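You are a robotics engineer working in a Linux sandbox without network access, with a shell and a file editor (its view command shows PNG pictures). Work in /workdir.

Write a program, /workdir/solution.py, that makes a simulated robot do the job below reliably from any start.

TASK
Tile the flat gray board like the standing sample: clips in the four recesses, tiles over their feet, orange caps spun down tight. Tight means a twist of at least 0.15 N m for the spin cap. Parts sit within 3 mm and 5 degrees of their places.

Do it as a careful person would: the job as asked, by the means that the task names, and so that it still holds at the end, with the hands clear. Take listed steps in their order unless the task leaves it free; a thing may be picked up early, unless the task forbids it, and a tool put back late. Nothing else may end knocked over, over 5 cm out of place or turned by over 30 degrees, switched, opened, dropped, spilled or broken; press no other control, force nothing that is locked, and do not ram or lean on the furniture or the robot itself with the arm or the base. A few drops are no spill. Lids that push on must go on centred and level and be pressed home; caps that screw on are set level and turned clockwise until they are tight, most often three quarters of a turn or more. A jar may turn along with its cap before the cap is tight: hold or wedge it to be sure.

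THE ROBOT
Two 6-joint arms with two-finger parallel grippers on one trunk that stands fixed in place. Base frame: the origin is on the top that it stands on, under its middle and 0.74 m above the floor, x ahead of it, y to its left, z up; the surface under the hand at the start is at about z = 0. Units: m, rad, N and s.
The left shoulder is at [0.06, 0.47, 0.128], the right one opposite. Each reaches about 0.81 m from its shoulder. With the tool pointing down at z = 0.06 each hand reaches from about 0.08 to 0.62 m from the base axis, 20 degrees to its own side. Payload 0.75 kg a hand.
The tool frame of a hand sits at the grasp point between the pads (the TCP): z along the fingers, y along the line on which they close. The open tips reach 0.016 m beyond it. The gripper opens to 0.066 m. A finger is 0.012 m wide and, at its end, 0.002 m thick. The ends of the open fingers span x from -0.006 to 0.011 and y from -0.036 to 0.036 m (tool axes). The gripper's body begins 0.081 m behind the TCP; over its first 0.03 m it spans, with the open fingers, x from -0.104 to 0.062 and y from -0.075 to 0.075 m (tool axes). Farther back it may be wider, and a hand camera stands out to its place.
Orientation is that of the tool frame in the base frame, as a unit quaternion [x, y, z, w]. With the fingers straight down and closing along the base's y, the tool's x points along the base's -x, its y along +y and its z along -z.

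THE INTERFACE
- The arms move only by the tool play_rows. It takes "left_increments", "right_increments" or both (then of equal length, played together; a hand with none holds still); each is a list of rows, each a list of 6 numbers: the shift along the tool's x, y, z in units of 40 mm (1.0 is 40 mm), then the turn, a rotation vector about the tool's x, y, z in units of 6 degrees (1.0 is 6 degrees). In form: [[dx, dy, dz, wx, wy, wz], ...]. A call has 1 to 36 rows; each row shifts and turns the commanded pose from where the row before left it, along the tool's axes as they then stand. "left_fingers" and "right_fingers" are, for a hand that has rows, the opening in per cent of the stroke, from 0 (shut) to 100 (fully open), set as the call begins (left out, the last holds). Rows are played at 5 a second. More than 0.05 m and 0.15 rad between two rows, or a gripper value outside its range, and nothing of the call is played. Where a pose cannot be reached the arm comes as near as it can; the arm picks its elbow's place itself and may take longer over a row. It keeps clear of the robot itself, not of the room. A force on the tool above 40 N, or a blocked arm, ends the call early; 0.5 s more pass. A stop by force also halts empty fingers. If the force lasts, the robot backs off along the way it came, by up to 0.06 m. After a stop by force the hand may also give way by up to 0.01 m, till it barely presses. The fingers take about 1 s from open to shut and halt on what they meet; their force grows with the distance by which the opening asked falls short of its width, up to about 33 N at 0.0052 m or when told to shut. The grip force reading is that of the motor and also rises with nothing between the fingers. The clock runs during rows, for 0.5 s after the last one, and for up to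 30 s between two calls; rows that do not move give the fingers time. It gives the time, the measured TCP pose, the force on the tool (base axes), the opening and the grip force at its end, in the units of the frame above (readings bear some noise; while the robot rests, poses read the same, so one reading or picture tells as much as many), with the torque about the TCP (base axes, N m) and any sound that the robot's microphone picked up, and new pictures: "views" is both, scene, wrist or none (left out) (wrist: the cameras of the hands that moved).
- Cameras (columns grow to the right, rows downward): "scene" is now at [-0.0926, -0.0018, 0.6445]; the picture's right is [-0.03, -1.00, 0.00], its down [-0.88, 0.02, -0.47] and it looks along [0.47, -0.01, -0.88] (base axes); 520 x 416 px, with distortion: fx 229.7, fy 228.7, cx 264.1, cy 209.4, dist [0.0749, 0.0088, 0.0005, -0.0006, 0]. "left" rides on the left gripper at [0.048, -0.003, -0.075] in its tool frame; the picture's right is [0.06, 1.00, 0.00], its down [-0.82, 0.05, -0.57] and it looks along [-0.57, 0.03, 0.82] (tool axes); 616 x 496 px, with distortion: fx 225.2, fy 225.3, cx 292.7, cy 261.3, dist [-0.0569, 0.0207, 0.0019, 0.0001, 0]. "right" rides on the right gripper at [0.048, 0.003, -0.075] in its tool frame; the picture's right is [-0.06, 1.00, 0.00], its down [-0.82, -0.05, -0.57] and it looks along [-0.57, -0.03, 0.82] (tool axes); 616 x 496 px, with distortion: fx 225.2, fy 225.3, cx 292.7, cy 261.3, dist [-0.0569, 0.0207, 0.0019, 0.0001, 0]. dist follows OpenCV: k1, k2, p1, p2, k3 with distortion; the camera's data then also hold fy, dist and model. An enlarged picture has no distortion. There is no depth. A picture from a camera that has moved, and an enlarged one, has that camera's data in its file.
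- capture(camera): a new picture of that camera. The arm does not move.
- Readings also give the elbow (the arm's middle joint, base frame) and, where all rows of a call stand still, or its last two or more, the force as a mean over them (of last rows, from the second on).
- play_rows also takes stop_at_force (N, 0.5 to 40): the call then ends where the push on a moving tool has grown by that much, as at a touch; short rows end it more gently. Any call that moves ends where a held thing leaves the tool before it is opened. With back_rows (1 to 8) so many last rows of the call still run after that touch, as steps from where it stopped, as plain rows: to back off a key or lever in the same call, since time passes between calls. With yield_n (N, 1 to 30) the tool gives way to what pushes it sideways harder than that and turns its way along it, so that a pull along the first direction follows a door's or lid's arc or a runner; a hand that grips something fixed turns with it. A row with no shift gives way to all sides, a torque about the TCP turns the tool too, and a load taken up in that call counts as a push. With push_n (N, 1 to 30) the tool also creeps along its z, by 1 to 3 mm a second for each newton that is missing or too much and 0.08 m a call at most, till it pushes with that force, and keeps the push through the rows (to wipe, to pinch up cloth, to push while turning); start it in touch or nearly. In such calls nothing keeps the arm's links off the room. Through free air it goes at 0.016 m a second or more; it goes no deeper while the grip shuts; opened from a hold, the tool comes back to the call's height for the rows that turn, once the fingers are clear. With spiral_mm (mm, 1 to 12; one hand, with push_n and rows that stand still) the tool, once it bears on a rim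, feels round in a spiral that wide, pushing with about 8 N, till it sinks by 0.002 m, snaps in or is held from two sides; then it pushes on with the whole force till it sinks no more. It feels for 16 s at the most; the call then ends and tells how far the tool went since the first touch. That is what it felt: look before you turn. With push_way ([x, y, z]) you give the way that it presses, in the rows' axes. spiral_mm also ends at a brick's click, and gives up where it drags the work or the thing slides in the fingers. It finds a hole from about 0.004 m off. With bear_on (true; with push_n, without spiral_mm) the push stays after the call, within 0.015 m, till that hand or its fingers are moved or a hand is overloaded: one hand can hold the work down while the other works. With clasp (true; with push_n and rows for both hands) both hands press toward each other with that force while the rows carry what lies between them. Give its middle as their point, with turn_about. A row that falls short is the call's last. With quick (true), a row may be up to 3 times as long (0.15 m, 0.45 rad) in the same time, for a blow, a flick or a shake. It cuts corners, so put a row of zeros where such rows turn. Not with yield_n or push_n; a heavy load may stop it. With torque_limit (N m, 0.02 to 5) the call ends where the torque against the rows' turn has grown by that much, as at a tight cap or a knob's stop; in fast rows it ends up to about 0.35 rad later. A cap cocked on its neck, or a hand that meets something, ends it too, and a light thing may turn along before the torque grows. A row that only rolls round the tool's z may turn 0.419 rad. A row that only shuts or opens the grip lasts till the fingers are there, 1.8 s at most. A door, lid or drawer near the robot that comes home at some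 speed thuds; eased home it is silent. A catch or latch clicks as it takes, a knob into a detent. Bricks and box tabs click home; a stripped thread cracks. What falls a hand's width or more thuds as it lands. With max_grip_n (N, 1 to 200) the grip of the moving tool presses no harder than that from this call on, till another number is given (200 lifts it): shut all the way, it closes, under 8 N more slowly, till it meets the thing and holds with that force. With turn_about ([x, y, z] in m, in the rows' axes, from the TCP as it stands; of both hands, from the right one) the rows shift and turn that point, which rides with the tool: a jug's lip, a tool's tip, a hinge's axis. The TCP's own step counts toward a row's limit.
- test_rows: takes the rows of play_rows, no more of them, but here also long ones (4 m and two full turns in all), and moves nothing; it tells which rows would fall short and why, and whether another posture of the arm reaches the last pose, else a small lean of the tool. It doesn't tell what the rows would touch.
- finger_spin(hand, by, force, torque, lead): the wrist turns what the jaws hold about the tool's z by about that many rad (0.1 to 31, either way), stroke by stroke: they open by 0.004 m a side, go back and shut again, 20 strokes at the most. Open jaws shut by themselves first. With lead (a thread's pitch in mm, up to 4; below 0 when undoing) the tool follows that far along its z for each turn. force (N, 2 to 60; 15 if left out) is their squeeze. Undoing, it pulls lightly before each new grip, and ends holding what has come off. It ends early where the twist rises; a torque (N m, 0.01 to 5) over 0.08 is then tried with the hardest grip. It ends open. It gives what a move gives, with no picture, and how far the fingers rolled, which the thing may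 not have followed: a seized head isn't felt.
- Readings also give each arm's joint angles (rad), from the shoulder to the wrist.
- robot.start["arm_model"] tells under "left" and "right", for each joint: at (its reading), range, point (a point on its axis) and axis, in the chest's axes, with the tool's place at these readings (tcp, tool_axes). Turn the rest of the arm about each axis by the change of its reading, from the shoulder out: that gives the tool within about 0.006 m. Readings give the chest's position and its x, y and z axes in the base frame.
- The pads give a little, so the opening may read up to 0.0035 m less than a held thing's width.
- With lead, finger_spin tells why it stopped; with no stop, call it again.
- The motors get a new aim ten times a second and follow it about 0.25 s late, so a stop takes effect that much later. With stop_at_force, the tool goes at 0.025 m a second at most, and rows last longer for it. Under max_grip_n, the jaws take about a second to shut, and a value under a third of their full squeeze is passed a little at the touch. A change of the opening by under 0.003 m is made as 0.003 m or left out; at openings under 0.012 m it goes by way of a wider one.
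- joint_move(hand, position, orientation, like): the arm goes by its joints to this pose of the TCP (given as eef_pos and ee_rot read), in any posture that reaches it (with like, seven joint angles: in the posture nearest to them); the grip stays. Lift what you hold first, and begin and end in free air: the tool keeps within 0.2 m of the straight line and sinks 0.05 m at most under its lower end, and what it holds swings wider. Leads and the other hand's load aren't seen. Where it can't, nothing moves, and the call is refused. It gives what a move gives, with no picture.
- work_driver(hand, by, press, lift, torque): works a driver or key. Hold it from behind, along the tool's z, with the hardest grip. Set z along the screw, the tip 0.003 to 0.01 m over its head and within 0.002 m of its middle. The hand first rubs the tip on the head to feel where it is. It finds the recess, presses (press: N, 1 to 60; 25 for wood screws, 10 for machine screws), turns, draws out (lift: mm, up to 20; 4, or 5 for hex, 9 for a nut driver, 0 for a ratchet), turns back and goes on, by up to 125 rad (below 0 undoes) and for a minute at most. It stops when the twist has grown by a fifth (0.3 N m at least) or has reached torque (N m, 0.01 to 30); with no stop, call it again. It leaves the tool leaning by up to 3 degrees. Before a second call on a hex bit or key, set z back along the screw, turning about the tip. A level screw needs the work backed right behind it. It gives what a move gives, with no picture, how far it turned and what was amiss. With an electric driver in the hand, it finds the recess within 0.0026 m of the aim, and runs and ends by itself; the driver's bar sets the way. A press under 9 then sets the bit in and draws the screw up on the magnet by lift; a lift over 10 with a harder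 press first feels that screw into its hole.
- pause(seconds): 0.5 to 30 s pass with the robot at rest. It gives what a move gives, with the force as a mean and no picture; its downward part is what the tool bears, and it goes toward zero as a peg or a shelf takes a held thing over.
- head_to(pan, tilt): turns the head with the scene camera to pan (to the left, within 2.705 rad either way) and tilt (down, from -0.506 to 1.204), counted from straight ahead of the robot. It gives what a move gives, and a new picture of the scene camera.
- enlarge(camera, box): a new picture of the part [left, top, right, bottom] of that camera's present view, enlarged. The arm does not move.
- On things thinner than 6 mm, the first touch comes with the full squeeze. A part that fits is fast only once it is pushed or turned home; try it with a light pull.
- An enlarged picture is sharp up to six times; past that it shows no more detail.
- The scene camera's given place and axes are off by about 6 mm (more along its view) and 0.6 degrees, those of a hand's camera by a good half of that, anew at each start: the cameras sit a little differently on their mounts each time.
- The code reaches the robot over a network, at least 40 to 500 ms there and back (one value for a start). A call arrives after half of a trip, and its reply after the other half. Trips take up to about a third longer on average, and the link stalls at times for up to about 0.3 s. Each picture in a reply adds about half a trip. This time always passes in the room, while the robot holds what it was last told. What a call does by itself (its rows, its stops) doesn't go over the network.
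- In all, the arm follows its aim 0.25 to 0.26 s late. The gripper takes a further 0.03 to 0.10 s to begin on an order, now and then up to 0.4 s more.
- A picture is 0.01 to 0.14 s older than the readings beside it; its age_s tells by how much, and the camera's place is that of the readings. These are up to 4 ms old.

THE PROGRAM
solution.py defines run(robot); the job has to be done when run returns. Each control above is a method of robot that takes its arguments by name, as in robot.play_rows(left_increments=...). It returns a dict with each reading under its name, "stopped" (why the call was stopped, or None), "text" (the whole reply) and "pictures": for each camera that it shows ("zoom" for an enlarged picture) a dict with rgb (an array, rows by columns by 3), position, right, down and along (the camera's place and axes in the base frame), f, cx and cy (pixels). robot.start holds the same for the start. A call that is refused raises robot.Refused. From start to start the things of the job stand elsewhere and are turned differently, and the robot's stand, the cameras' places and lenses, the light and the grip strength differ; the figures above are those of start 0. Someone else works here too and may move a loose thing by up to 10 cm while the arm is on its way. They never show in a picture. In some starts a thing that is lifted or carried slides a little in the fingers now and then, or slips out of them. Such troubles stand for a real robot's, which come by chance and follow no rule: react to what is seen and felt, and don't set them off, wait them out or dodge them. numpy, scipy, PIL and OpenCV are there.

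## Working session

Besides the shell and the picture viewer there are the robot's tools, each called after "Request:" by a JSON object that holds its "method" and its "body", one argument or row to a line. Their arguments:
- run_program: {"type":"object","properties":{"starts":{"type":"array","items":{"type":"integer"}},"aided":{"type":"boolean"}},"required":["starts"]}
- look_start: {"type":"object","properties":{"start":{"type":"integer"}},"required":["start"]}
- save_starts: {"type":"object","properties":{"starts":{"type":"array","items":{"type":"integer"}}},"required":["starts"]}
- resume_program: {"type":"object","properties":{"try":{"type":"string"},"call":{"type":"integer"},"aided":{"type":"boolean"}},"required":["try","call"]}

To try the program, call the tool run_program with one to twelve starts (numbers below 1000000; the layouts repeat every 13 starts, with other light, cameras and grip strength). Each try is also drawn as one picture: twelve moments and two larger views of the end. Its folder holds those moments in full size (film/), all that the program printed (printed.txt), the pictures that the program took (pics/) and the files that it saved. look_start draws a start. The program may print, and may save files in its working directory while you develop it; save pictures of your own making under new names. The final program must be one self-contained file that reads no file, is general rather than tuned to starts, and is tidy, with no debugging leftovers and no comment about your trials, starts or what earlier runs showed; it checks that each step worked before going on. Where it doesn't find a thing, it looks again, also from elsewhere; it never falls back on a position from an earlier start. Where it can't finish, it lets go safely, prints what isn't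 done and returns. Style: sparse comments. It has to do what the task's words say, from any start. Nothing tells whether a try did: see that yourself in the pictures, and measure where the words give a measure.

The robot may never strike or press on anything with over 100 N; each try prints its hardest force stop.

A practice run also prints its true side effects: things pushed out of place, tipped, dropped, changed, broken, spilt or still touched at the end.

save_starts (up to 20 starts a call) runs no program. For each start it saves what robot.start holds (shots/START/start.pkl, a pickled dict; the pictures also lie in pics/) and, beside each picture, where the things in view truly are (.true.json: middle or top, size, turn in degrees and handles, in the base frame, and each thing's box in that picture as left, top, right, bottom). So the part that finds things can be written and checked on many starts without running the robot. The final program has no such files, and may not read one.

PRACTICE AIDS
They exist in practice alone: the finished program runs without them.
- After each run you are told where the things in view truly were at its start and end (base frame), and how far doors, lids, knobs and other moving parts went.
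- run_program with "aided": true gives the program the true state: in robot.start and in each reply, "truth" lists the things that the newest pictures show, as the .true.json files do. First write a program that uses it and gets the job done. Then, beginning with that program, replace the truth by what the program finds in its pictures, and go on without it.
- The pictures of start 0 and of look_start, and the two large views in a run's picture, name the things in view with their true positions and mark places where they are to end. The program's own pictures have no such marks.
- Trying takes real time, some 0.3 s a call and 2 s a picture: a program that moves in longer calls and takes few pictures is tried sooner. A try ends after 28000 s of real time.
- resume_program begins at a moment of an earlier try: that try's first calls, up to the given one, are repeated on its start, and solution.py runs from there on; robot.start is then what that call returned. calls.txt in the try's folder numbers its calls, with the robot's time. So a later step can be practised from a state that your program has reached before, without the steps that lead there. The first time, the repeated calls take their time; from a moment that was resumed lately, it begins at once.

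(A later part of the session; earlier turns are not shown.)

```bash
cd /workdir && ls && wc -l dev/*.py && cat build.sh && cat dev/p1.py dev/p2.py
```

```text
build.sh
dev
mont.py
pics
plot.py
runs
shots
solution.py
start0
tmp
   87 dev/dbg.py
   27 dev/e2.py
   21 dev/e3.py
   31 dev/e4.py
   31 dev/exp_common.py
   35 dev/kin.py
    6 dev/off.py
   88 dev/p1.py
  389 dev/p2.py
  240 dev/p3.py
  177 dev/p4.py
  105 dev/p5.py
  157 dev/p6.py
   44 dev/vis0.py
   23 dev/x1.py
   60 dev/x2.py
   38 dev/x3.py
   13 dev/x4.py
 1572 total
#!/bin/sh
cd /workdir && cat dev/p1.py dev/p2.py dev/p3.py dev/p4.py dev/p5.py dev/p6.py "$@" > solution.py && python3 -c "import ast;ast.parse(open('/workdir/solution.py').read())"
"""Tiles the board like the sample: clips, then tiles, then caps.

Places are kept in the board's frame: origin on the bench under the board's middle,
x away from the robot, y to its left. Units are m and rad.
"""
import collections
import copy
import itertools

import cv2
import numpy as np
from scipy.optimize import least_squares
from scipy.spatial.transform import Rotation

MM, DEG = 0.001, np.pi / 180
SIDE = {'left': 1, 'right': -1}


# ---------------------------------------------------------------- geometry

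def rot(v):
    return cv2.Rodrigues(np.array(v, float))[0]


def rz(a):
    return rot([0, 0, a])


def ry(a):
    return rot([0, a, 0])


def rotvec(R):
    return Rotation.from_matrix(R).as_rotvec()


def pose(R=np.eye(3), p=(0, 0, 0)):
    T = np.eye(4)
    T[:3, :3], T[:3, 3] = R, p
    return T


def shift(x=0, y=0, z=0):
    return pose(p=(x, y, z))


def flat(x, y, z, yaw=0):
    return pose(rz(yaw), (x, y, z))


def nudge(v):
    return pose(rot(v[3:6]), v[:3])


def unnudge(T):
    return np.r_[T[:3, 3], rotvec(T[:3, :3])]


def inv(T):
    return pose(T[:3, :3].T, -T[:3, :3].T @ T[:3, 3])


def apply(T, P):
    return np.asarray(P) @ T[:3, :3].T + T[:3, 3]


def yaw_of(T):
    return np.arctan2(-T[0, 1], T[1, 1])


def wrap(a, period=2 * np.pi):
    return (a + period / 2) % period - period / 2


def apart(A, B):
    return np.linalg.norm(A[:2, 3] - B[:2, 3])


def box(x0, x1, y0, y1, z0, z1):
    return np.array(list(itertools.product((x0, x1), (y0, y1), (z0, z1))), float)


def ring(radius, z, n=24):
    a = np.arange(n) * 2 * np.pi / n
    return np.column_stack([radius * np.cos(a), radius * np.sin(a), np.full(n, z)])


DOWN = pose(np.diag([-1.0, 1, -1]))


# ---------------------------------------------------------------- the parts

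BOARD_TOP, RAIL_TOP, RECESS_DEPTH = 16 * MM, 21 * MM, 3 * MM
JOINT_X, CLIP_Y, ROW_PITCH, HALF_Y = 31 * MM, 70 * MM, 62 * MM, 61 * MM
TILE_W, TILE_H, CLIP_H, CAP_H = 58 * MM, 10 * MM, 43 * MM, 26 * MM
TILE_LENGTH = {'white': 0.24, 'grey': 0.24, 'red': 0.118, 'yellow': 0.118, 'green': 0.118}
STOCK = {'clip': 4, 'cap': 4, 'white': 2, 'grey': 1, 'red': 1, 'yellow': 1, 'green': 1}
RECESSES = [(x * JOINT_X, y * CLIP_Y) for x in (1, -1) for y in (1, -1)]
BOARD_COLOUR = np.array([1.0, 0.9, 0.77])


def solids(kind):
    """Corner points of a part's convex pieces. A tile's length and a stem's width run along y."""
    if kind == 'clip':
        return [box(-18, 18, -12, 12, 0, 3) * MM, box(-1, 1, -5, 5, 3, 42.7) * MM]
    if kind == 'cap':
        return [np.vstack([ring(18, 0), ring(18, 1.5), ring(13, 8)]) * MM,
                np.vstack([ring(13.5, 8), ring(13.5, 26)]) * MM]
    half = TILE_LENGTH[kind] / 2
    return [box(-TILE_W / 2, TILE_W / 2, -half, half, 0, TILE_H)]


def finger_solids(width):
    """What the fingers hide from their own camera, in the tool's frame."""
    def cut(side, z, back, front, inner, outer):
        return box(back, front, side * (500 * width + inner), side * (500 * width + outer), z, z)
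    return [np.vstack([cut(s, 14.8, -1.2, 8.7, -0.3, 1.9), cut(s, -43, -23, 17, 4, 42)]) * MM for s in (1, -1)]


# ---------------------------------------------------------------- pictures

def ramp(v, low, high):
    return np.clip((v - low) / (high - low), 0, 1)


class View:
    """A picture, and the pose T of the camera that took it."""

    def __init__(self, picture, gains=1.0):
        self.rgb = cv2.GaussianBlur((picture['rgb'] * np.float32(gains)).astype(np.float32), (0, 0), 0.7)
        self.size = np.array(self.rgb.shape[1::-1])
        self.f = np.array([picture['f'], picture.get('fy') or picture['f']], float)
        self.centre = np.array([picture['cx'], picture['cy']]) - 0.5
        self.dist = np.zeros(5) if picture.get('dist') is None else np.array(picture['dist'], float)
        u, _, vt = np.linalg.svd(np.column_stack([picture[k] for k in ('right', 'down', 'along')]))
        self.T = pose(u @ vt, picture['position'])
        self.hidden = np.zeros(self.rgb.shape[:2], np.uint8)
        self.scores = {}

    def project(self, P):
        C = apply(inv(self.T), P)
        x, y = (np.clip(C[..., i] / np.maximum(C[..., 2], 1e-3), -4, 4) for i in (0, 1))
        k1, k2, p1, p2, k3 = self.dist
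        r = x * x + y * y
        g = 1 + r * (k1 + r * (k2 + r * k3))
        return np.stack([x * g + 2 * p1 * x * y + p2 * (r + 2 * x * x),
                         y * g + 2 * p2 * x * y + p1 * (r + 2 * y * y)], -1) * self.f + self.centre

    def draw(self, hulls, margin=0):
        mask = np.zeros_like(self.hidden)
        for P in hulls:
            if apply(inv(self.T), P)[:, 2].min() > 0.005:
                i, j = np.triu_indices(len(P), 1) if len(P) <= 16 else ([], [])
                uv = np.clip(self.project(np.vstack([P, (P[i] + P[j]) / 2])), -2e3, 2e3)
                cv2.fillConvexPoly(mask, cv2.convexHull(np.round(uv * 8).astype(np.int32)), 1, shift=3)
        return cv2.dilate(mask, np.ones((2 * margin + 1,) * 2, np.uint8))

    def without(self, hulls, margin=3):
        """A copy in which whatever these solids cover counts as hidden."""
        other = copy.copy(self)
        other.hidden = self.hidden | self.draw(hulls, margin)
        return other

    def moved(self, T):
        other = copy.copy(self)
        other.T = T
        return other

    def shows(self, uv, border=4):
        col, row = np.moveaxis(np.clip(uv + 0.5, 0, self.size - 1).astype(int), -1, 0)
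        return (uv > border).all(-1) & (uv < self.size - 1 - border).all(-1) & (self.hidden[row, col] == 0)

    def colour_at(self, P):
        uv = self.project(P)
        col, row = uv[self.shows(uv)].round().astype(int).T
        return self.rgb[row, col]

    def score(self, kind):
        """How much each pixel looks like this kind of part, from 0 to 1."""
        if kind not in self.scores:
            hue, sat, val = cv2.split(cv2.cvtColor(self.rgb / 255, cv2.COLOR_RGB2HSV))

            def tint(middle, half, least):
                near = ramp(-abs(wrap(hue - middle, 360)), -half - 2, -half + 2)
                return near * ramp(sat, least - 0.06, least + 0.06) * ramp(val, 0.1, 0.2)
            if kind in ('white', 'grey'):
                pale = self.rgb.min(2)
                bench, white = np.median(pale[val > 0.25]) if (val > 0.25).any() else 0, pale.max()
                level = (pale - bench) / max(white - bench, 1)
                self.scores[kind] = (ramp(level, 0.3, 0.6) * ramp(-sat, -0.3, -0.2) if kind == 'white' else
                                     ramp(self.rgb[..., 2] / (self.rgb[..., 0] + 1), 0.88, 0.98)
                                     * ramp(-sat, -0.4, -0.3) * ramp(val, 0.18, 0.26) * ramp(-level, -0.6, -0.4))
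            else:
                self.scores[kind] = tint(*{'clip': (220, 28, 0.32), 'cap': (20, 11, 0.66), 'red': (-3, 13, 0.5),
                                           'yellow': (52, 13, 0.55), 'green': (135, 35, 0.3)}[kind])
        return self.scores[kind]

    def lookup(self, image, P):
        """The image's values at a grid of points, and where they are in sight."""
        uv = self.project(P).astype(np.float32)
        return cv2.remap(image.astype(np.float32), uv, None, cv2.INTER_LINEAR), self.shows(uv, 2)


# ---------------------------------------------------------------- fitting shapes to edges

def segment(a, b, outward, count, margin=0.1):
    """Marks along an edge: rows of point, direction and outward side."""
    a, b = np.array(a, float), np.array(b, float)
    along = (b - a) / np.linalg.norm(b - a)
    P = a + np.linspace(margin, 1 - margin, count)[:, None] * (b - a)
    return np.hstack([P, np.tile(np.r_[along, outward], (count, 1))])


def rectangle(x, y, z, half_x, half_y, count_x, count_y):
    return [segment((x + s * half_x, y - half_y, z), (x + s * half_x, y + half_y, z), (s, 0, 0), count_y, 0.05)
            for s in (1, -1)] + [
            segment((x - half_x, y + s * half_y, z), (x + half_x, y + s * half_y, z), (0, s, 0), count_x, 0.1)
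            for s in (1, -1)]


def circle(radius, z, count):
    out = ring(1, 0, count)
    return np.hstack([ring(radius, z, count), np.cross([0, 0, 1], out), out])


def silhouette(view, T, corners, spacing):
    hull = corners[cv2.convexHull(view.project(apply(T, corners)).astype(np.float32), returnPoints=False)[:, 0]]
    eye, marks = apply(inv(T), view.T[:3, 3]), []
    for a, b in zip(hull, np.roll(hull, -1, 0)):
        out = np.cross(b - a, a - eye)
        out *= np.sign(out @ (a - corners.mean(0))) / np.linalg.norm(out)
        marks.append(segment(a, b, out, max(2, int(np.linalg.norm(b - a) / spacing)), 0.15))
    return np.vstack(marks)


RIMS = np.vstack([m for x, y in RECESSES for m in rectangle(x, y, BOARD_TOP, 19 * MM, 13 * MM, 14, 10)])
STRIPES = np.vstack([
    segment((9 * k + 1.25 * s, a, 16), (9 * k + 1.25 * s, b, 16), (1000 * s, 0, 0), (b - a) // 12)
    for k in range(-12, 13) for s in (1, -1)
    for a, b in ([(-120, -85), (-53, 53), (85, 120)] if 0 < abs(k) < 6 else [(-120, 120)])]) * np.repeat([MM, 1, MM], 3)


def rim_marks(view, T):
    return [(view, RIMS, view.rgb[..., 0])]


def board_marks(view, T):
    P = apply(T, STRIPES[:, :3])
    wide = np.linalg.norm(view.project(P + T[:3, 0] * 2.5 * MM) - view.project(P), axis=1) > 1.8
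    return rim_marks(view, T) + [(view, STRIPES[wide], view.rgb[..., 0])]


def finger_marks(width):
    marks = []
    for s in (1, -1):
        def at(x, out, z):
            return np.array([x, s * (500 * width - 0.28 + out), z]) * MM
        marks += [segment(at(-1.2, 0, 14.8), at(8.7, 0, 14.8), (0, -s, 0), 8),
                  segment(at(-1.2, 0, 14.8), at(-10.3, 2.58, -10.2), (0, -s, 0), 14, 0.06),
                  segment(at(8.7, 2.16, 14.8), at(10.5, 12.58, -1.2), (1, 0, 0), 12)]
    return lambda view, T: [(view, np.vstack(marks), view.rgb.mean(2))]


def clip_marks(view, T, seated=False):
    foot, stem = solids('clip')
    image = view.rgb[..., 0] - view.rgb[..., 2]
    rim = np.vstack(rectangle(0, 0, 3 * MM, 18 * MM, 12 * MM, 14, 10)) if seated else silhouette(view, T, foot, 2 * MM)
    return [(view.without([apply(T, stem)]), rim, image),
            (view.without([apply(T, foot)]), silhouette(view, T, stem, 2 * MM), image)]


def seated_marks(view, T):
    return clip_marks(view, T, True)


def stem_marks(view, T):
    marks = silhouette(view, T, box(-1, 1, -5.3, 5.3, 13, 42.7) * MM, 0.7 * MM)
    return [(view, marks[marks[:, 2] > 16 * MM], view.rgb[..., 0] - view.rgb[..., 2])]


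def cap_marks(view, T):
    eye = apply(inv(T), view.T[:3, 3])
    flange = circle(18 * MM, 0, 48)
    flange[:, 2] = 1.5 * MM * (flange[:, 6:9] @ eye < 18 * MM)
    body = apply(T, np.vstack([ring(14, 8), ring(14, 26)]) * MM)
    return [(view, circle(6 * MM, CAP_H, 32), view.rgb[..., 0]), (view.without([body]), flange, view.rgb)]


def marks_of(kind):
    if kind in TILE_LENGTH:
        half = TILE_LENGTH[kind] / 2
        rim = np.vstack(rectangle(0, 0, TILE_H, TILE_W / 2 - 0.2 * MM, half - 0.2 * MM, 20, int(half / 1.5 / MM)))
        return lambda view, T: [(view, rim, view.rgb)]
    return {'clip': clip_marks, 'cap': cap_marks}[kind]


def find_edges(view, image, T, marks, reach):
    """Looks across each mark for an edge; a one-channel image must brighten outward."""
    P = apply(T, marks[:, :3])
    uv = view.project(P)
    keep = view.shows(uv)
    marks, P, uv = marks[keep], P[keep], uv[keep]
    if not len(P):
        return None
    along = view.project(P + marks[:, 3:6] @ T[:3, :3].T * 1e-4) - uv
    along /= np.linalg.norm(along, axis=1, keepdims=True) + 1e-12
    normal = along[:, ::-1] * [-1, 1]
    outward = view.project(P + marks[:, 6:9] @ T[:3, :3].T * 1e-4) - uv
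    normal *= np.sign((normal * outward).sum(1, keepdims=True))
    span = np.clip(reach * view.f[0] / np.maximum(apply(inv(view.T), P)[:, 2], 0.02), 2, 40)[:, None]
    steps = np.arange(-np.ceil(span.max()) - 2, np.ceil(span.max()) + 2.1, 0.5)
    line = uv[:, None] + normal[:, None] * steps[:, None]
    profile = sum(cv2.remap(np.ascontiguousarray(image), (line + along[:, None] * k).astype(np.float32), None,
                            cv2.INTER_LINEAR, borderMode=cv2.BORDER_REPLICATE) for k in (-1, 0, 1)) / 3
    slope, steps = profile[:, 2:] - profile[:, :-2], steps[1:-1]
    if slope.ndim == 3:
        slope = np.sqrt((slope ** 2).mean(2))
    slope = slope * view.shows(line[:, 1:-1], 1)
    best = (slope * (abs(steps) <= span) * np.exp(-0.5 * (steps / span) ** 2)).argmax(1)
    peak = slope[np.arange(len(P)), best]
    weight = np.maximum(slope - 0.5 * peak[:, None], 0) * (abs(steps - steps[best][:, None]) <= 2)
    offset = (weight * steps).sum(1) / (weight.sum(1) + 1e-9)
    return view, marks, uv + normal * offset[:, None], normal, peak, span[:, 0]


def doubt(move, turn, pivot=(0, 0, 0)):
    """Information matrix of a pose that is unsure by so many mm and degrees about a pivot."""
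    A = np.eye(6)
    A[:3, 3:] = np.cross(np.eye(3), pivot)
    sigma = np.r_[np.broadcast_to(move, 3) * MM, np.broadcast_to(turn, 3) * DEG]
    return np.linalg.inv(A @ np.diag(sigma ** 2) @ A.T)


class Fit:
    """Moves a shape from `start` till its marks lie on edges; reaches are in mm."""

    def __init__(self, views, marks, start, prior, reaches, least=2.5):
        self.T, self.info, self.share, self.count = start, np.zeros((6, 6)), 0.0, 0
        for reach in reaches:
            found = [find_edges(v, image, self.T, m, reach * MM)
                     for view in views for v, m, image in marks(view, self.T)]
            found = [f for f in found if f]
            if not found:
                self.share, self.count = 0.0, 0
                return
            peak, span = (np.concatenate([f[k] for f in found]) for k in (4, 5))
            for _ in range(4):
                miss, J = (np.concatenate(a) for a in zip(*(self.residuals(*f[:4]) for f in found)))
                weight = (peak > least) / (1 + (miss / np.maximum(0.6, span / 4)) ** 2)
                self.info = J.T @ (J * weight[:, None])
                pull = J.T @ (weight * miss) + prior @ unnudge(inv(start) @ self.T)
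                self.T = self.T @ nudge(-np.linalg.solve(self.info + prior, pull))
            self.marks = np.vstack([f[1] for f in found])
            self.good = (peak > least) & (abs(miss) < np.maximum(1.0, span / 2.5))
            self.share, self.count = self.good.mean(), int(self.good.sum())
        self.sigma = np.sqrt(np.diag(np.linalg.inv(self.info + prior)))

    def residuals(self, view, marks, target, normal):
        P, C = marks[:, :3], inv(view.T) @ self.T
        Q = apply(C, P)
        g = normal * view.f / Q[:, 2:]
        g = np.column_stack([g, -(g * Q[:, :2]).sum(1) / Q[:, 2]]) @ C[:3, :3]
        return ((view.project(apply(self.T, P)) - target) * normal).sum(1), np.hstack([g, np.cross(P, g)])


# ---------------------------------------------------------------- searching the bench

class Plan:
    """A grid over the bench on which pictures are compared with outlines."""

    def __init__(self, x0, x1, y0, y1, cell=2 * MM):
        self.cell = cell
        self.X, self.Y = np.meshgrid(np.arange(x0, x1, cell), np.arange(y0, y1, cell), indexing='ij')

    def spread(self, views, image_of, z):
        P = np.stack([self.X, self.Y, np.full_like(self.X, z)], -1)
        layers = [view.lookup(image_of(view), P) for view in views]
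        count = sum(seen.astype(np.float32) for _, seen in layers)
        return sum(value * seen for value, seen in layers) / np.maximum(count, 1), np.minimum(count, 1)

    def stencil(self, inside, radius, yaw):
        k = np.arange(-int(radius / self.cell), int(radius / self.cell) + 1) * self.cell
        x, y = np.meshgrid(k, k, indexing='ij')
        mask = inside(x * np.cos(yaw) + y * np.sin(yaw), y * np.cos(yaw) - x * np.sin(yaw)).astype(np.float32)
        return mask / mask.sum()

    def match(self, value, seen, inner, outer, radius, yaws):
        """For each cell the best contrast between two regions round it, and the turn that gives it."""
        best, turn = np.full(value.shape, -np.inf), np.zeros(value.shape)
        for yaw in yaws:
            means = []
            for region in (inner, outer):
                k = self.stencil(region, radius, yaw)
                total, share = (cv2.filter2D(a.astype(np.float32), -1, k, borderType=cv2.BORDER_CONSTANT)
                                for a in (value * seen, seen))
                means.append(total / np.maximum(share, 0.7))
            contrast = means[0] - means[1]
            turn[contrast > best] = yaw
            best = np.maximum(best, contrast)
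        return best, turn

    def peaks(self, score, turn, least, spacing, most):
        score, out = score.copy(), []
        while len(out) < most and score.max() > least:
            i = np.unravel_index(score.argmax(), score.shape)
            out.append(flat(self.X[i], self.Y[i], 0, turn[i]))
            score[np.hypot(self.X - self.X[i], self.Y - self.Y[i]) < spacing] = -np.inf
        return out


def find_board(view, plan, turns, tilts=(0,)):
    """The board's pose by its four dark recesses; the camera may be tilted by any of these degrees."""
    def recess(grow):
        return lambda x, y: (abs(abs(x) - JOINT_X) < 19 * MM + grow) & (abs(abs(y) - CLIP_Y) < 13 * MM + grow)
    starts = []
    for a, b in itertools.product(tilts, repeat=2):
        tilt = shift(*view.T[:3, 3]) @ pose(rot([a * DEG, b * DEG, 0])) @ shift(*-view.T[:3, 3])
        value, seen = plan.spread([view.moved(tilt @ view.T)], lambda v: v.rgb.min(2), BOARD_TOP)
        around = cv2.morphologyEx(value, cv2.MORPH_CLOSE, np.ones((int(0.044 / plan.cell) | 1,) * 2, np.uint8))
        dark = ramp(1 - (value + 5) / (around + 5), 0.25, 0.55)
        score, turn = plan.match(dark, seen, recess(0), lambda x, y: recess(9 * MM)(x, y) & ~recess(3 * MM)(x, y),
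                                 0.11, np.arange(-turns, turns + 1, 4) * DEG)
        starts += [(score.max() - 0.1 * k, inv(tilt) @ T) for k, T in enumerate(plan.peaks(score, turn, 0.1, 0.02, 3))]
    fits = [Fit([view], rim_marks, T, doubt(15, (3, 3, 8) if len(tilts) > 1 else (1, 1, 10)), (9, 7, 5, 3, 2))
            for _, T in sorted(starts, key=lambda s: -s[0])[:8]]
    return max(fits, key=lambda f: f.count * f.share, default=None)


def overlap(view, kind, T):
    """The share of a part's visible outline that has its colour, and the share that is in sight."""
    whole = view.draw([apply(T, s[s[:, 2] > 0] if kind in TILE_LENGTH else s) for s in solids(kind)]) > 0
    part = whole & (view.hidden == 0)
    in_frame = np.mean([((uv > 0) & (uv < view.size)).all(1).mean() for uv in
                        (view.project(apply(T, s)) for s in solids(kind))])
    return (view.score(kind)[part].mean(), in_frame * part.sum() / whole.sum()) if part.any() else (0.0, 0.0)


def resting(move, turn):
    return doubt((move, move, 0.01), (0.01, 0.01, turn))


def find_parts(views, kind, plan, z=0.0):
    """Poses of the upright parts of one kind that stand at height z."""
    def spread(height):
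        return plan.spread(views, lambda v: v.score(kind), z + height)

    def disc(low, high):
        return lambda x, y: (np.hypot(x, y) >= low * MM) & (np.hypot(x, y) < high * MM)
    if kind in TILE_LENGTH:
        def tile(grow):
            return lambda x, y: (abs(x) < TILE_W / 2 + grow) & (abs(y) < TILE_LENGTH[kind] / 2 + grow)
        score, turn = plan.match(*spread(TILE_H), tile(-MM), lambda x, y: tile(9 * MM)(x, y) & ~tile(2 * MM)(x, y),
                                 TILE_LENGTH[kind] / 2 + 0.016, np.arange(0, 180, 4) * DEG)
        starts = [[T] for T in plan.peaks(score, turn, 0.4, 0.055, 4)]
    else:
        layers = ((2, 0, 12), (35, 0, 3)) if kind == 'clip' else ((2, 0, 17), (26, 7, 13))
        score = sum(share * plan.match(*spread(height * MM), disc(low, high), disc(25, 30), 0.03, [0])[0]
                    for share, (height, low, high) in zip((0.7, 0.3), layers))
        turns = np.arange(0, 180, 30) * DEG if kind == 'clip' else [0]
        starts = [[T @ flat(0, 0, 0, a) for a in turns] for T in plan.peaks(score, score * 0, 0.25, 0.024, 10)]
    out = []
    for group in starts:
        near = [v for v in views if v.shows(v.project(apply(shift(z=z) @ group[0], np.vstack(solids(kind))))).any()]
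        fits = [Fit(near, marks_of(kind), shift(z=z) @ T, resting(10, 30), (6, 4, 2.5, 1.5, 1.5), 4) for T in group]
        best = max(fits, key=lambda f: f.share)
        colour, sight = max((overlap(v, kind, best.T) for v in near), key=lambda o: o[1], default=(0, 0))
        out.append((best.share * colour, best, colour, sight))
    parts = []
    for _, fit, colour, sight in sorted(out, key=lambda o: -o[0]):
        if fit.share > 0.5 and colour > 0.55 and sight > 0.35 and not any(same_spot(kind, fit.T, T) for T in parts):
            parts.append(fit.T)
    return parts


def same_spot(kind, A, B):
    x, y = abs((inv(A) @ B)[:2, 3])
    return x < 0.04 and y < TILE_LENGTH[kind] * 0.8 if kind in TILE_LENGTH else np.hypot(x, y) < 0.026
```

```bash
cd /workdir && cat dev/p3.py
```

```text
# ---------------------------------------------------------------- keeping clear

TIP = shift(3 * MM, 0, 16 * MM)
OPEN = 66 * MM


def block(T, x, y, z, radius=0.0):
    """An obstacle: a box with these bounds in the frame T, grown sideways by a radius."""
    bounds = np.array([x, y, z], float)
    return inv(T @ pose(p=bounds.mean(1))), np.ptp(bounds, axis=1) / 2, radius, apply(T, box(*bounds.ravel()))[:, 2].max()


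def blocks_of(kind, T):
    if kind == 'cap':
        return [block(T, (0, 0), (0, 0), (0, 5 * MM), 18 * MM), block(T, (0, 0), (0, 0), (0, CAP_H), 14 * MM)]
    return [block(T, *zip(s.min(0), s.max(0))) for s in solids(kind)]


def stacked(blocks, above=-1.0):
    return [np.array(column) for column in zip(*(b for b in blocks if b[3] > above))]


def clearance(blocks, P):
    frames, half, radius, _ = blocks
    Q = abs(P @ frames[:, :3, :3].transpose(0, 2, 1) + frames[:, None, :3, 3]) - half[:, None]
    Q = np.maximum(Q, 0)
    return np.hypot(np.maximum(np.hypot(Q[..., 0], Q[..., 1]) - radius[:, None], 0), Q[..., 2]).min()


def lattice(low, high, step):
    """Points on the faces of a box."""
    axes = [np.linspace(a, b, int(np.ceil(abs(b - a) / step)) + 1) for a, b in zip(low, high)]
    P = np.array(list(itertools.product(*axes)))
    return P[(np.isclose(P, low) | np.isclose(P, high)).any(1)]


FINGER = np.vstack([lattice((-2 - 0.42 * h, 0, 16 - h), (9 + 0.15 * h, 2 + 0.62 * h, 16 - h), 5 + h / 6)
                    for h in (0, 4, 8, 13, 19, 26, 34, 44, 58)]) * MM
BODY = np.vstack([lattice((-104, -75, -131), (62, 75, -81), 26), box(30, 62, -22, 22, -60, -60),
                  ring(50, -170, 8), ring(50, -220, 8)]) * MM


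def finger_points(width):
    P = FINGER + [0, width / 2, 0]
    return np.vstack([P, P * [1, -1, 1]])


def part_points(kind):
    if kind == 'cap':
        return np.vstack(solids(kind) + [ring(9 * MM, 0, 8)])
    return np.vstack([lattice(s.min(0), s.max(0), 10 * MM) for s in solids(kind)])


def hand_clear(blocks, tool, width, margin):
    return (clearance(blocks, apply(tool, finger_points(width))) > margin
            and clearance(blocks, apply(tool, BODY)) > 12 * MM)


# ---------------------------------------------------------------- the arms

UPPER_ARM, FOREARM, HAND, ELBOW_SET = np.hypot(0.0595, 0.3), 0.3, 0.1997, np.arctan2(0.0595, 0.3)
LOWEST = np.array([-2.9, -1.7, ELBOW_SET + 0.36, -2.9, 0.25, -2.85])
HIGHEST = np.array([2.9, 1.15, 3.0, 2.9, 2.1, 2.85])
FRICTION = np.array([0.002, 0.010, 0.007, 0.002, 0.002, 0.002])


def forward(q):
    """The tool's pose in the shoulder's frame at these joint angles."""
    return (pose(rz(q[0]) @ ry(q[1])) @ pose(ry(q[2]), (0.0595, 0, 0.3))
            @ pose(rz(q[3]) @ ry(q[4]) @ rz(q[5]), (0, 0, FOREARM)) @ shift(z=HAND))


def joints(T):
    x, y, z = T[:3, 3] - HAND * T[:3, 2]
    bend = np.arccos(np.clip((x * x + y * y + z * z - UPPER_ARM ** 2 - FOREARM ** 2) / (2 * UPPER_ARM * FOREARM), -1, 1))
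    swing = np.arctan2(y, x)
    lift = np.arctan2(np.hypot(x, y), z) - np.arctan2(FOREARM * np.sin(bend), UPPER_ARM + FOREARM * np.cos(bend))
    M = (rz(swing) @ ry(lift + bend)).T @ T[:3, :3]
    return np.array([swing, lift - ELBOW_SET, bend + ELBOW_SET, np.arctan2(M[1, 2], M[0, 2]),
                     np.arccos(np.clip(M[2, 2], -1, 1)), np.arctan2(M[2, 1], -M[2, 0])])


def between(A, B, step, turn=0.12):
    """Poses on the straight way from A to B, without A."""
    v = rotvec(A[:3, :3].T @ B[:3, :3])
    count = int(max(1, np.ceil(np.linalg.norm(B[:3, 3] - A[:3, 3]) / step), np.ceil(np.linalg.norm(v) / turn)))
    return [pose(A[:3, :3] @ rot(v * k), A[:3, 3] + (B[:3, 3] - A[:3, 3]) * k) for k in np.arange(1, count + 1) / count]


class Arm:
    """One arm, with a model that turns what its motors read into true poses in the board's frame."""

    SPREAD = np.repeat([8 * MM, 0.015, 0.025, 0.06, 1.5 * MM, 0.007], 3)

    def __init__(self, robot, hand):
        self.robot, self.hand = robot, hand
        self.mounting = shift(0.06, 0.47 * SIDE[hand], 0.128)
        self.shoulder = self.mounting
        self.errors, self.fix, self.sightings = np.zeros(18), np.eye(4), []
        self.gains, self.held, self.opening = 1.0, None, OPEN
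        self.note(robot.start)
        self.aim, self.sag = self.q, np.zeros(6)
        self.lens = View(robot.start['pictures'][hand])
        self.mount = inv(self.mounting @ forward(self.q)) @ self.lens.T

    def note(self, reply):
        R = Rotation.from_quat(reply[self.hand + '_ee_rot']).as_matrix()
        self.q = joints(inv(self.mounting) @ pose(R, reply[self.hand + '_eef_pos']))
        self.width, self.force = reply[self.hand + '_gripper_width'], np.array(reply[self.hand + '_ft_force'])
        self.reply = reply

    def model(self, q, errors):
        return self.shoulder @ nudge(errors[:6]) @ forward(q + errors[6:12]) @ nudge(errors[12:])

    @property
    def tool(self):
        return self.fix @ self.model(self.q, self.errors)

    def joints_for(self, T):
        e = self.errors
        return joints(inv(self.fix @ self.shoulder @ nudge(e[:6])) @ T @ inv(nudge(e[12:]))) - e[6:12]

    def reaches(self, T, spare=0.0):
        q = self.joints_for(T)
        return (q > LOWEST + spare).all() and (q < HIGHEST - spare).all()

    def learn(self, fit):
        """Refits the model, given where the board appeared to be in a view taken with this hand."""
        self.sightings.append((self.q, inv(fit.T) @ self.tool))

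        def residuals(x):
            errors = x * self.SPREAD
            return np.concatenate([x] + [unnudge(inv(seen) @ self.model(q, errors)) / np.repeat([0.3 * MM, 0.1 * DEG], 3)
                                         for q, seen in self.sightings])
        self.errors = least_squares(residuals, self.errors / self.SPREAD).x * self.SPREAD
        self.fix = np.eye(4)

    def play(self, aims, **options):
        """Sends the motors through these joint angles; tells whether they were played to the end."""
        poses = [forward(self.aim)]
        for q in aims:
            poses += between(poses[-1], forward(q), 45 * MM, 0.145)
        rows = [(unnudge(inv(A) @ B) / np.repeat([40 * MM, 6 * DEG], 3)).tolist() for A, B in zip(poses, poses[1:])]
        for first in range(0, len(rows), 36):
            reply = self.robot.play_rows(**{self.hand + '_increments': rows[first:first + 36],
                                            self.hand + '_fingers': 100 * self.opening / OPEN}, **options)
            self.note(reply)
            if reply['stopped'] or 'out of reach' in reply['text']:
                self.aim = self.q
                return False
        self.aim = aims[-1]
        self.sag = np.clip(self.sag, self.aim - self.q - FRICTION, self.aim - self.q + FRICTION)
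        return True

    def led(self, lead, step):
        """The lead that the soft joints need to make this step, given the one that they have."""
        return np.clip(lead + step, np.minimum(self.sag - FRICTION, lead), np.maximum(self.sag + FRICTION, lead))

    def follow(self, poses, **options):
        lead, aims = self.aim - self.q, []
        for before, goal in itertools.pairwise([self.q] + [self.joints_for(T) for T in poses]):
            lead = self.led(lead, 3 * (goal - before))
            aims.append(goal + lead)
        return self.play(aims, **options)

    def glide(self, T, step=15 * MM, **options):
        return self.follow(between(self.tool, T, step), **options)

    def miss(self, T, point=TIP[:3, 3]):
        """How far a point of the tool is from where the pose T would have it, and by what turn."""
        return apply(self.tool, point) - apply(T, point), rotvec(self.tool[:3, :3] @ T[:3, :3].T)

    def settle(self, T, near=0.8 * MM, high=1.0 * MM, point=TIP[:3, 3], tries=6):
        """Trims the pose till a point of the tool is near enough sideways and in height."""
        for left in range(tries, -1, -1):
            move, turn = self.miss(T, point)
            good = (abs(move[:2]) < near).all() and abs(move[2]) < high and (abs(turn) < 0.9 * DEG).all()
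            if good or not left:
                return good
            step = np.clip(self.joints_for(shift(z=move[2] * (abs(move[2]) < high)) @ T) - self.q, -0.04, 0.04)
            stiff = step * [0, 1.5, 0.5, 0, 0, 0] * (abs(step) > 0.002)
            lead = self.aim - self.q
            if not self.play([self.q + 0.75 * step + self.led(lead, stiff * (stiff * (lead - self.sag) < 0))]):
                return False

    def fingers(self, opening, **options):
        self.opening = opening
        self.play([self.aim] * 2, **options)

    def view(self, around=None):
        """A picture from the hand's camera; enlarged to hold the points `around`, if given."""
        if around is None:
            self.play([self.aim], views='wrist')
            picture = self.reply['pictures'][self.hand]
        else:
            picture = enlarged(self.robot, self.hand, self.lens.moved(self.tool @ self.mount), around, 130)
        view = View(picture, self.gains).moved(self.tool @ self.mount)
        return view.without([apply(self.tool, s) for s in finger_solids(self.width)], int(view.f[0] / 75))


def enlarged(robot, camera, wide, P, least):
    uv = wide.project(P)
    size = np.minimum(wide.size * max((np.ptp(uv, axis=0) / wide.size).max(), least / wide.size[0]), wide.size)
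    corner = np.clip((uv.min(0) + uv.max(0) - size) / 2, 0, wide.size - size)
    return robot.enlarge(camera=camera, box=np.r_[corner, corner + size].astype(int).tolist())['pictures']['zoom']


def route(arm, goal, blocks):
    """Poses that take the hand to the goal, swinging round the shoulder; None if no way is clear."""
    def polar(T):
        T = inv(arm.shoulder) @ T
        x, y, z = T[:3, 3] - HAND * T[:3, 2]
        swing, yaw = np.arctan2(y, x), yaw_of(T)
        return np.r_[swing, np.hypot(x, y), z, wrap(yaw - swing), rotvec(DOWN[:3, :3] @ rz(-yaw) @ T[:3, :3])]

    def placed(c):
        R = rz(c[0] + c[3]) @ DOWN[:3, :3] @ rot(c[4:])
        return arm.shoulder @ pose(R, (c[1] * np.cos(c[0]), c[1] * np.sin(c[0]), c[2])) @ shift(z=HAND)

    def leg(a, b):
        d = b - a
        count = int(np.ceil(max(np.linalg.norm([d[0] * max(a[1], b[1]), d[1], d[2]]) / 0.026,
                                (abs(d[0] + d[3]) + np.linalg.norm(d[4:])) / 0.125, 1e-6)))
        return [placed(a + d * k / count) for k in range(1, count + 1)]
    points = np.vstack([finger_points(arm.opening), BODY] + ([arm.held.points()] if arm.held else []))
    first, last = polar(arm.tool), polar(goal)
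    margin = min(12 * MM, *(0.7 * clearance(blocks, apply(T, points)) for T in (arm.tool, goal)))
    ways = [[first, last]]
    for rise, limits in itertools.product((0, 0.04, 0.1), ((0, 0.6), (0, 0.5), (0.28, 0.43), (0.3, 0.36), (0.25, 0.28))):
        top = max(first[2], last[2]) + rise
        via = [np.r_[c[0], min(np.clip(c[1], *limits), np.sqrt(0.585 ** 2 - top ** 2)), top, c[3:]] for c in (first, last)]
        ways += [[first, via[0], via[1], last], [first, via[0], np.r_[via[0][:3], via[1][3:]], via[1], last],
                 [first, via[0], np.r_[via[1][:3], via[0][3:]], via[1], last]]
    for way in ways:
        poses = [T for a, b in itertools.pairwise(way) for T in leg(a, b)]
        if all(clearance(blocks, apply(T, points)) > margin and arm.reaches(T, -0.1) for T in poses):
            return poses
    return None
```

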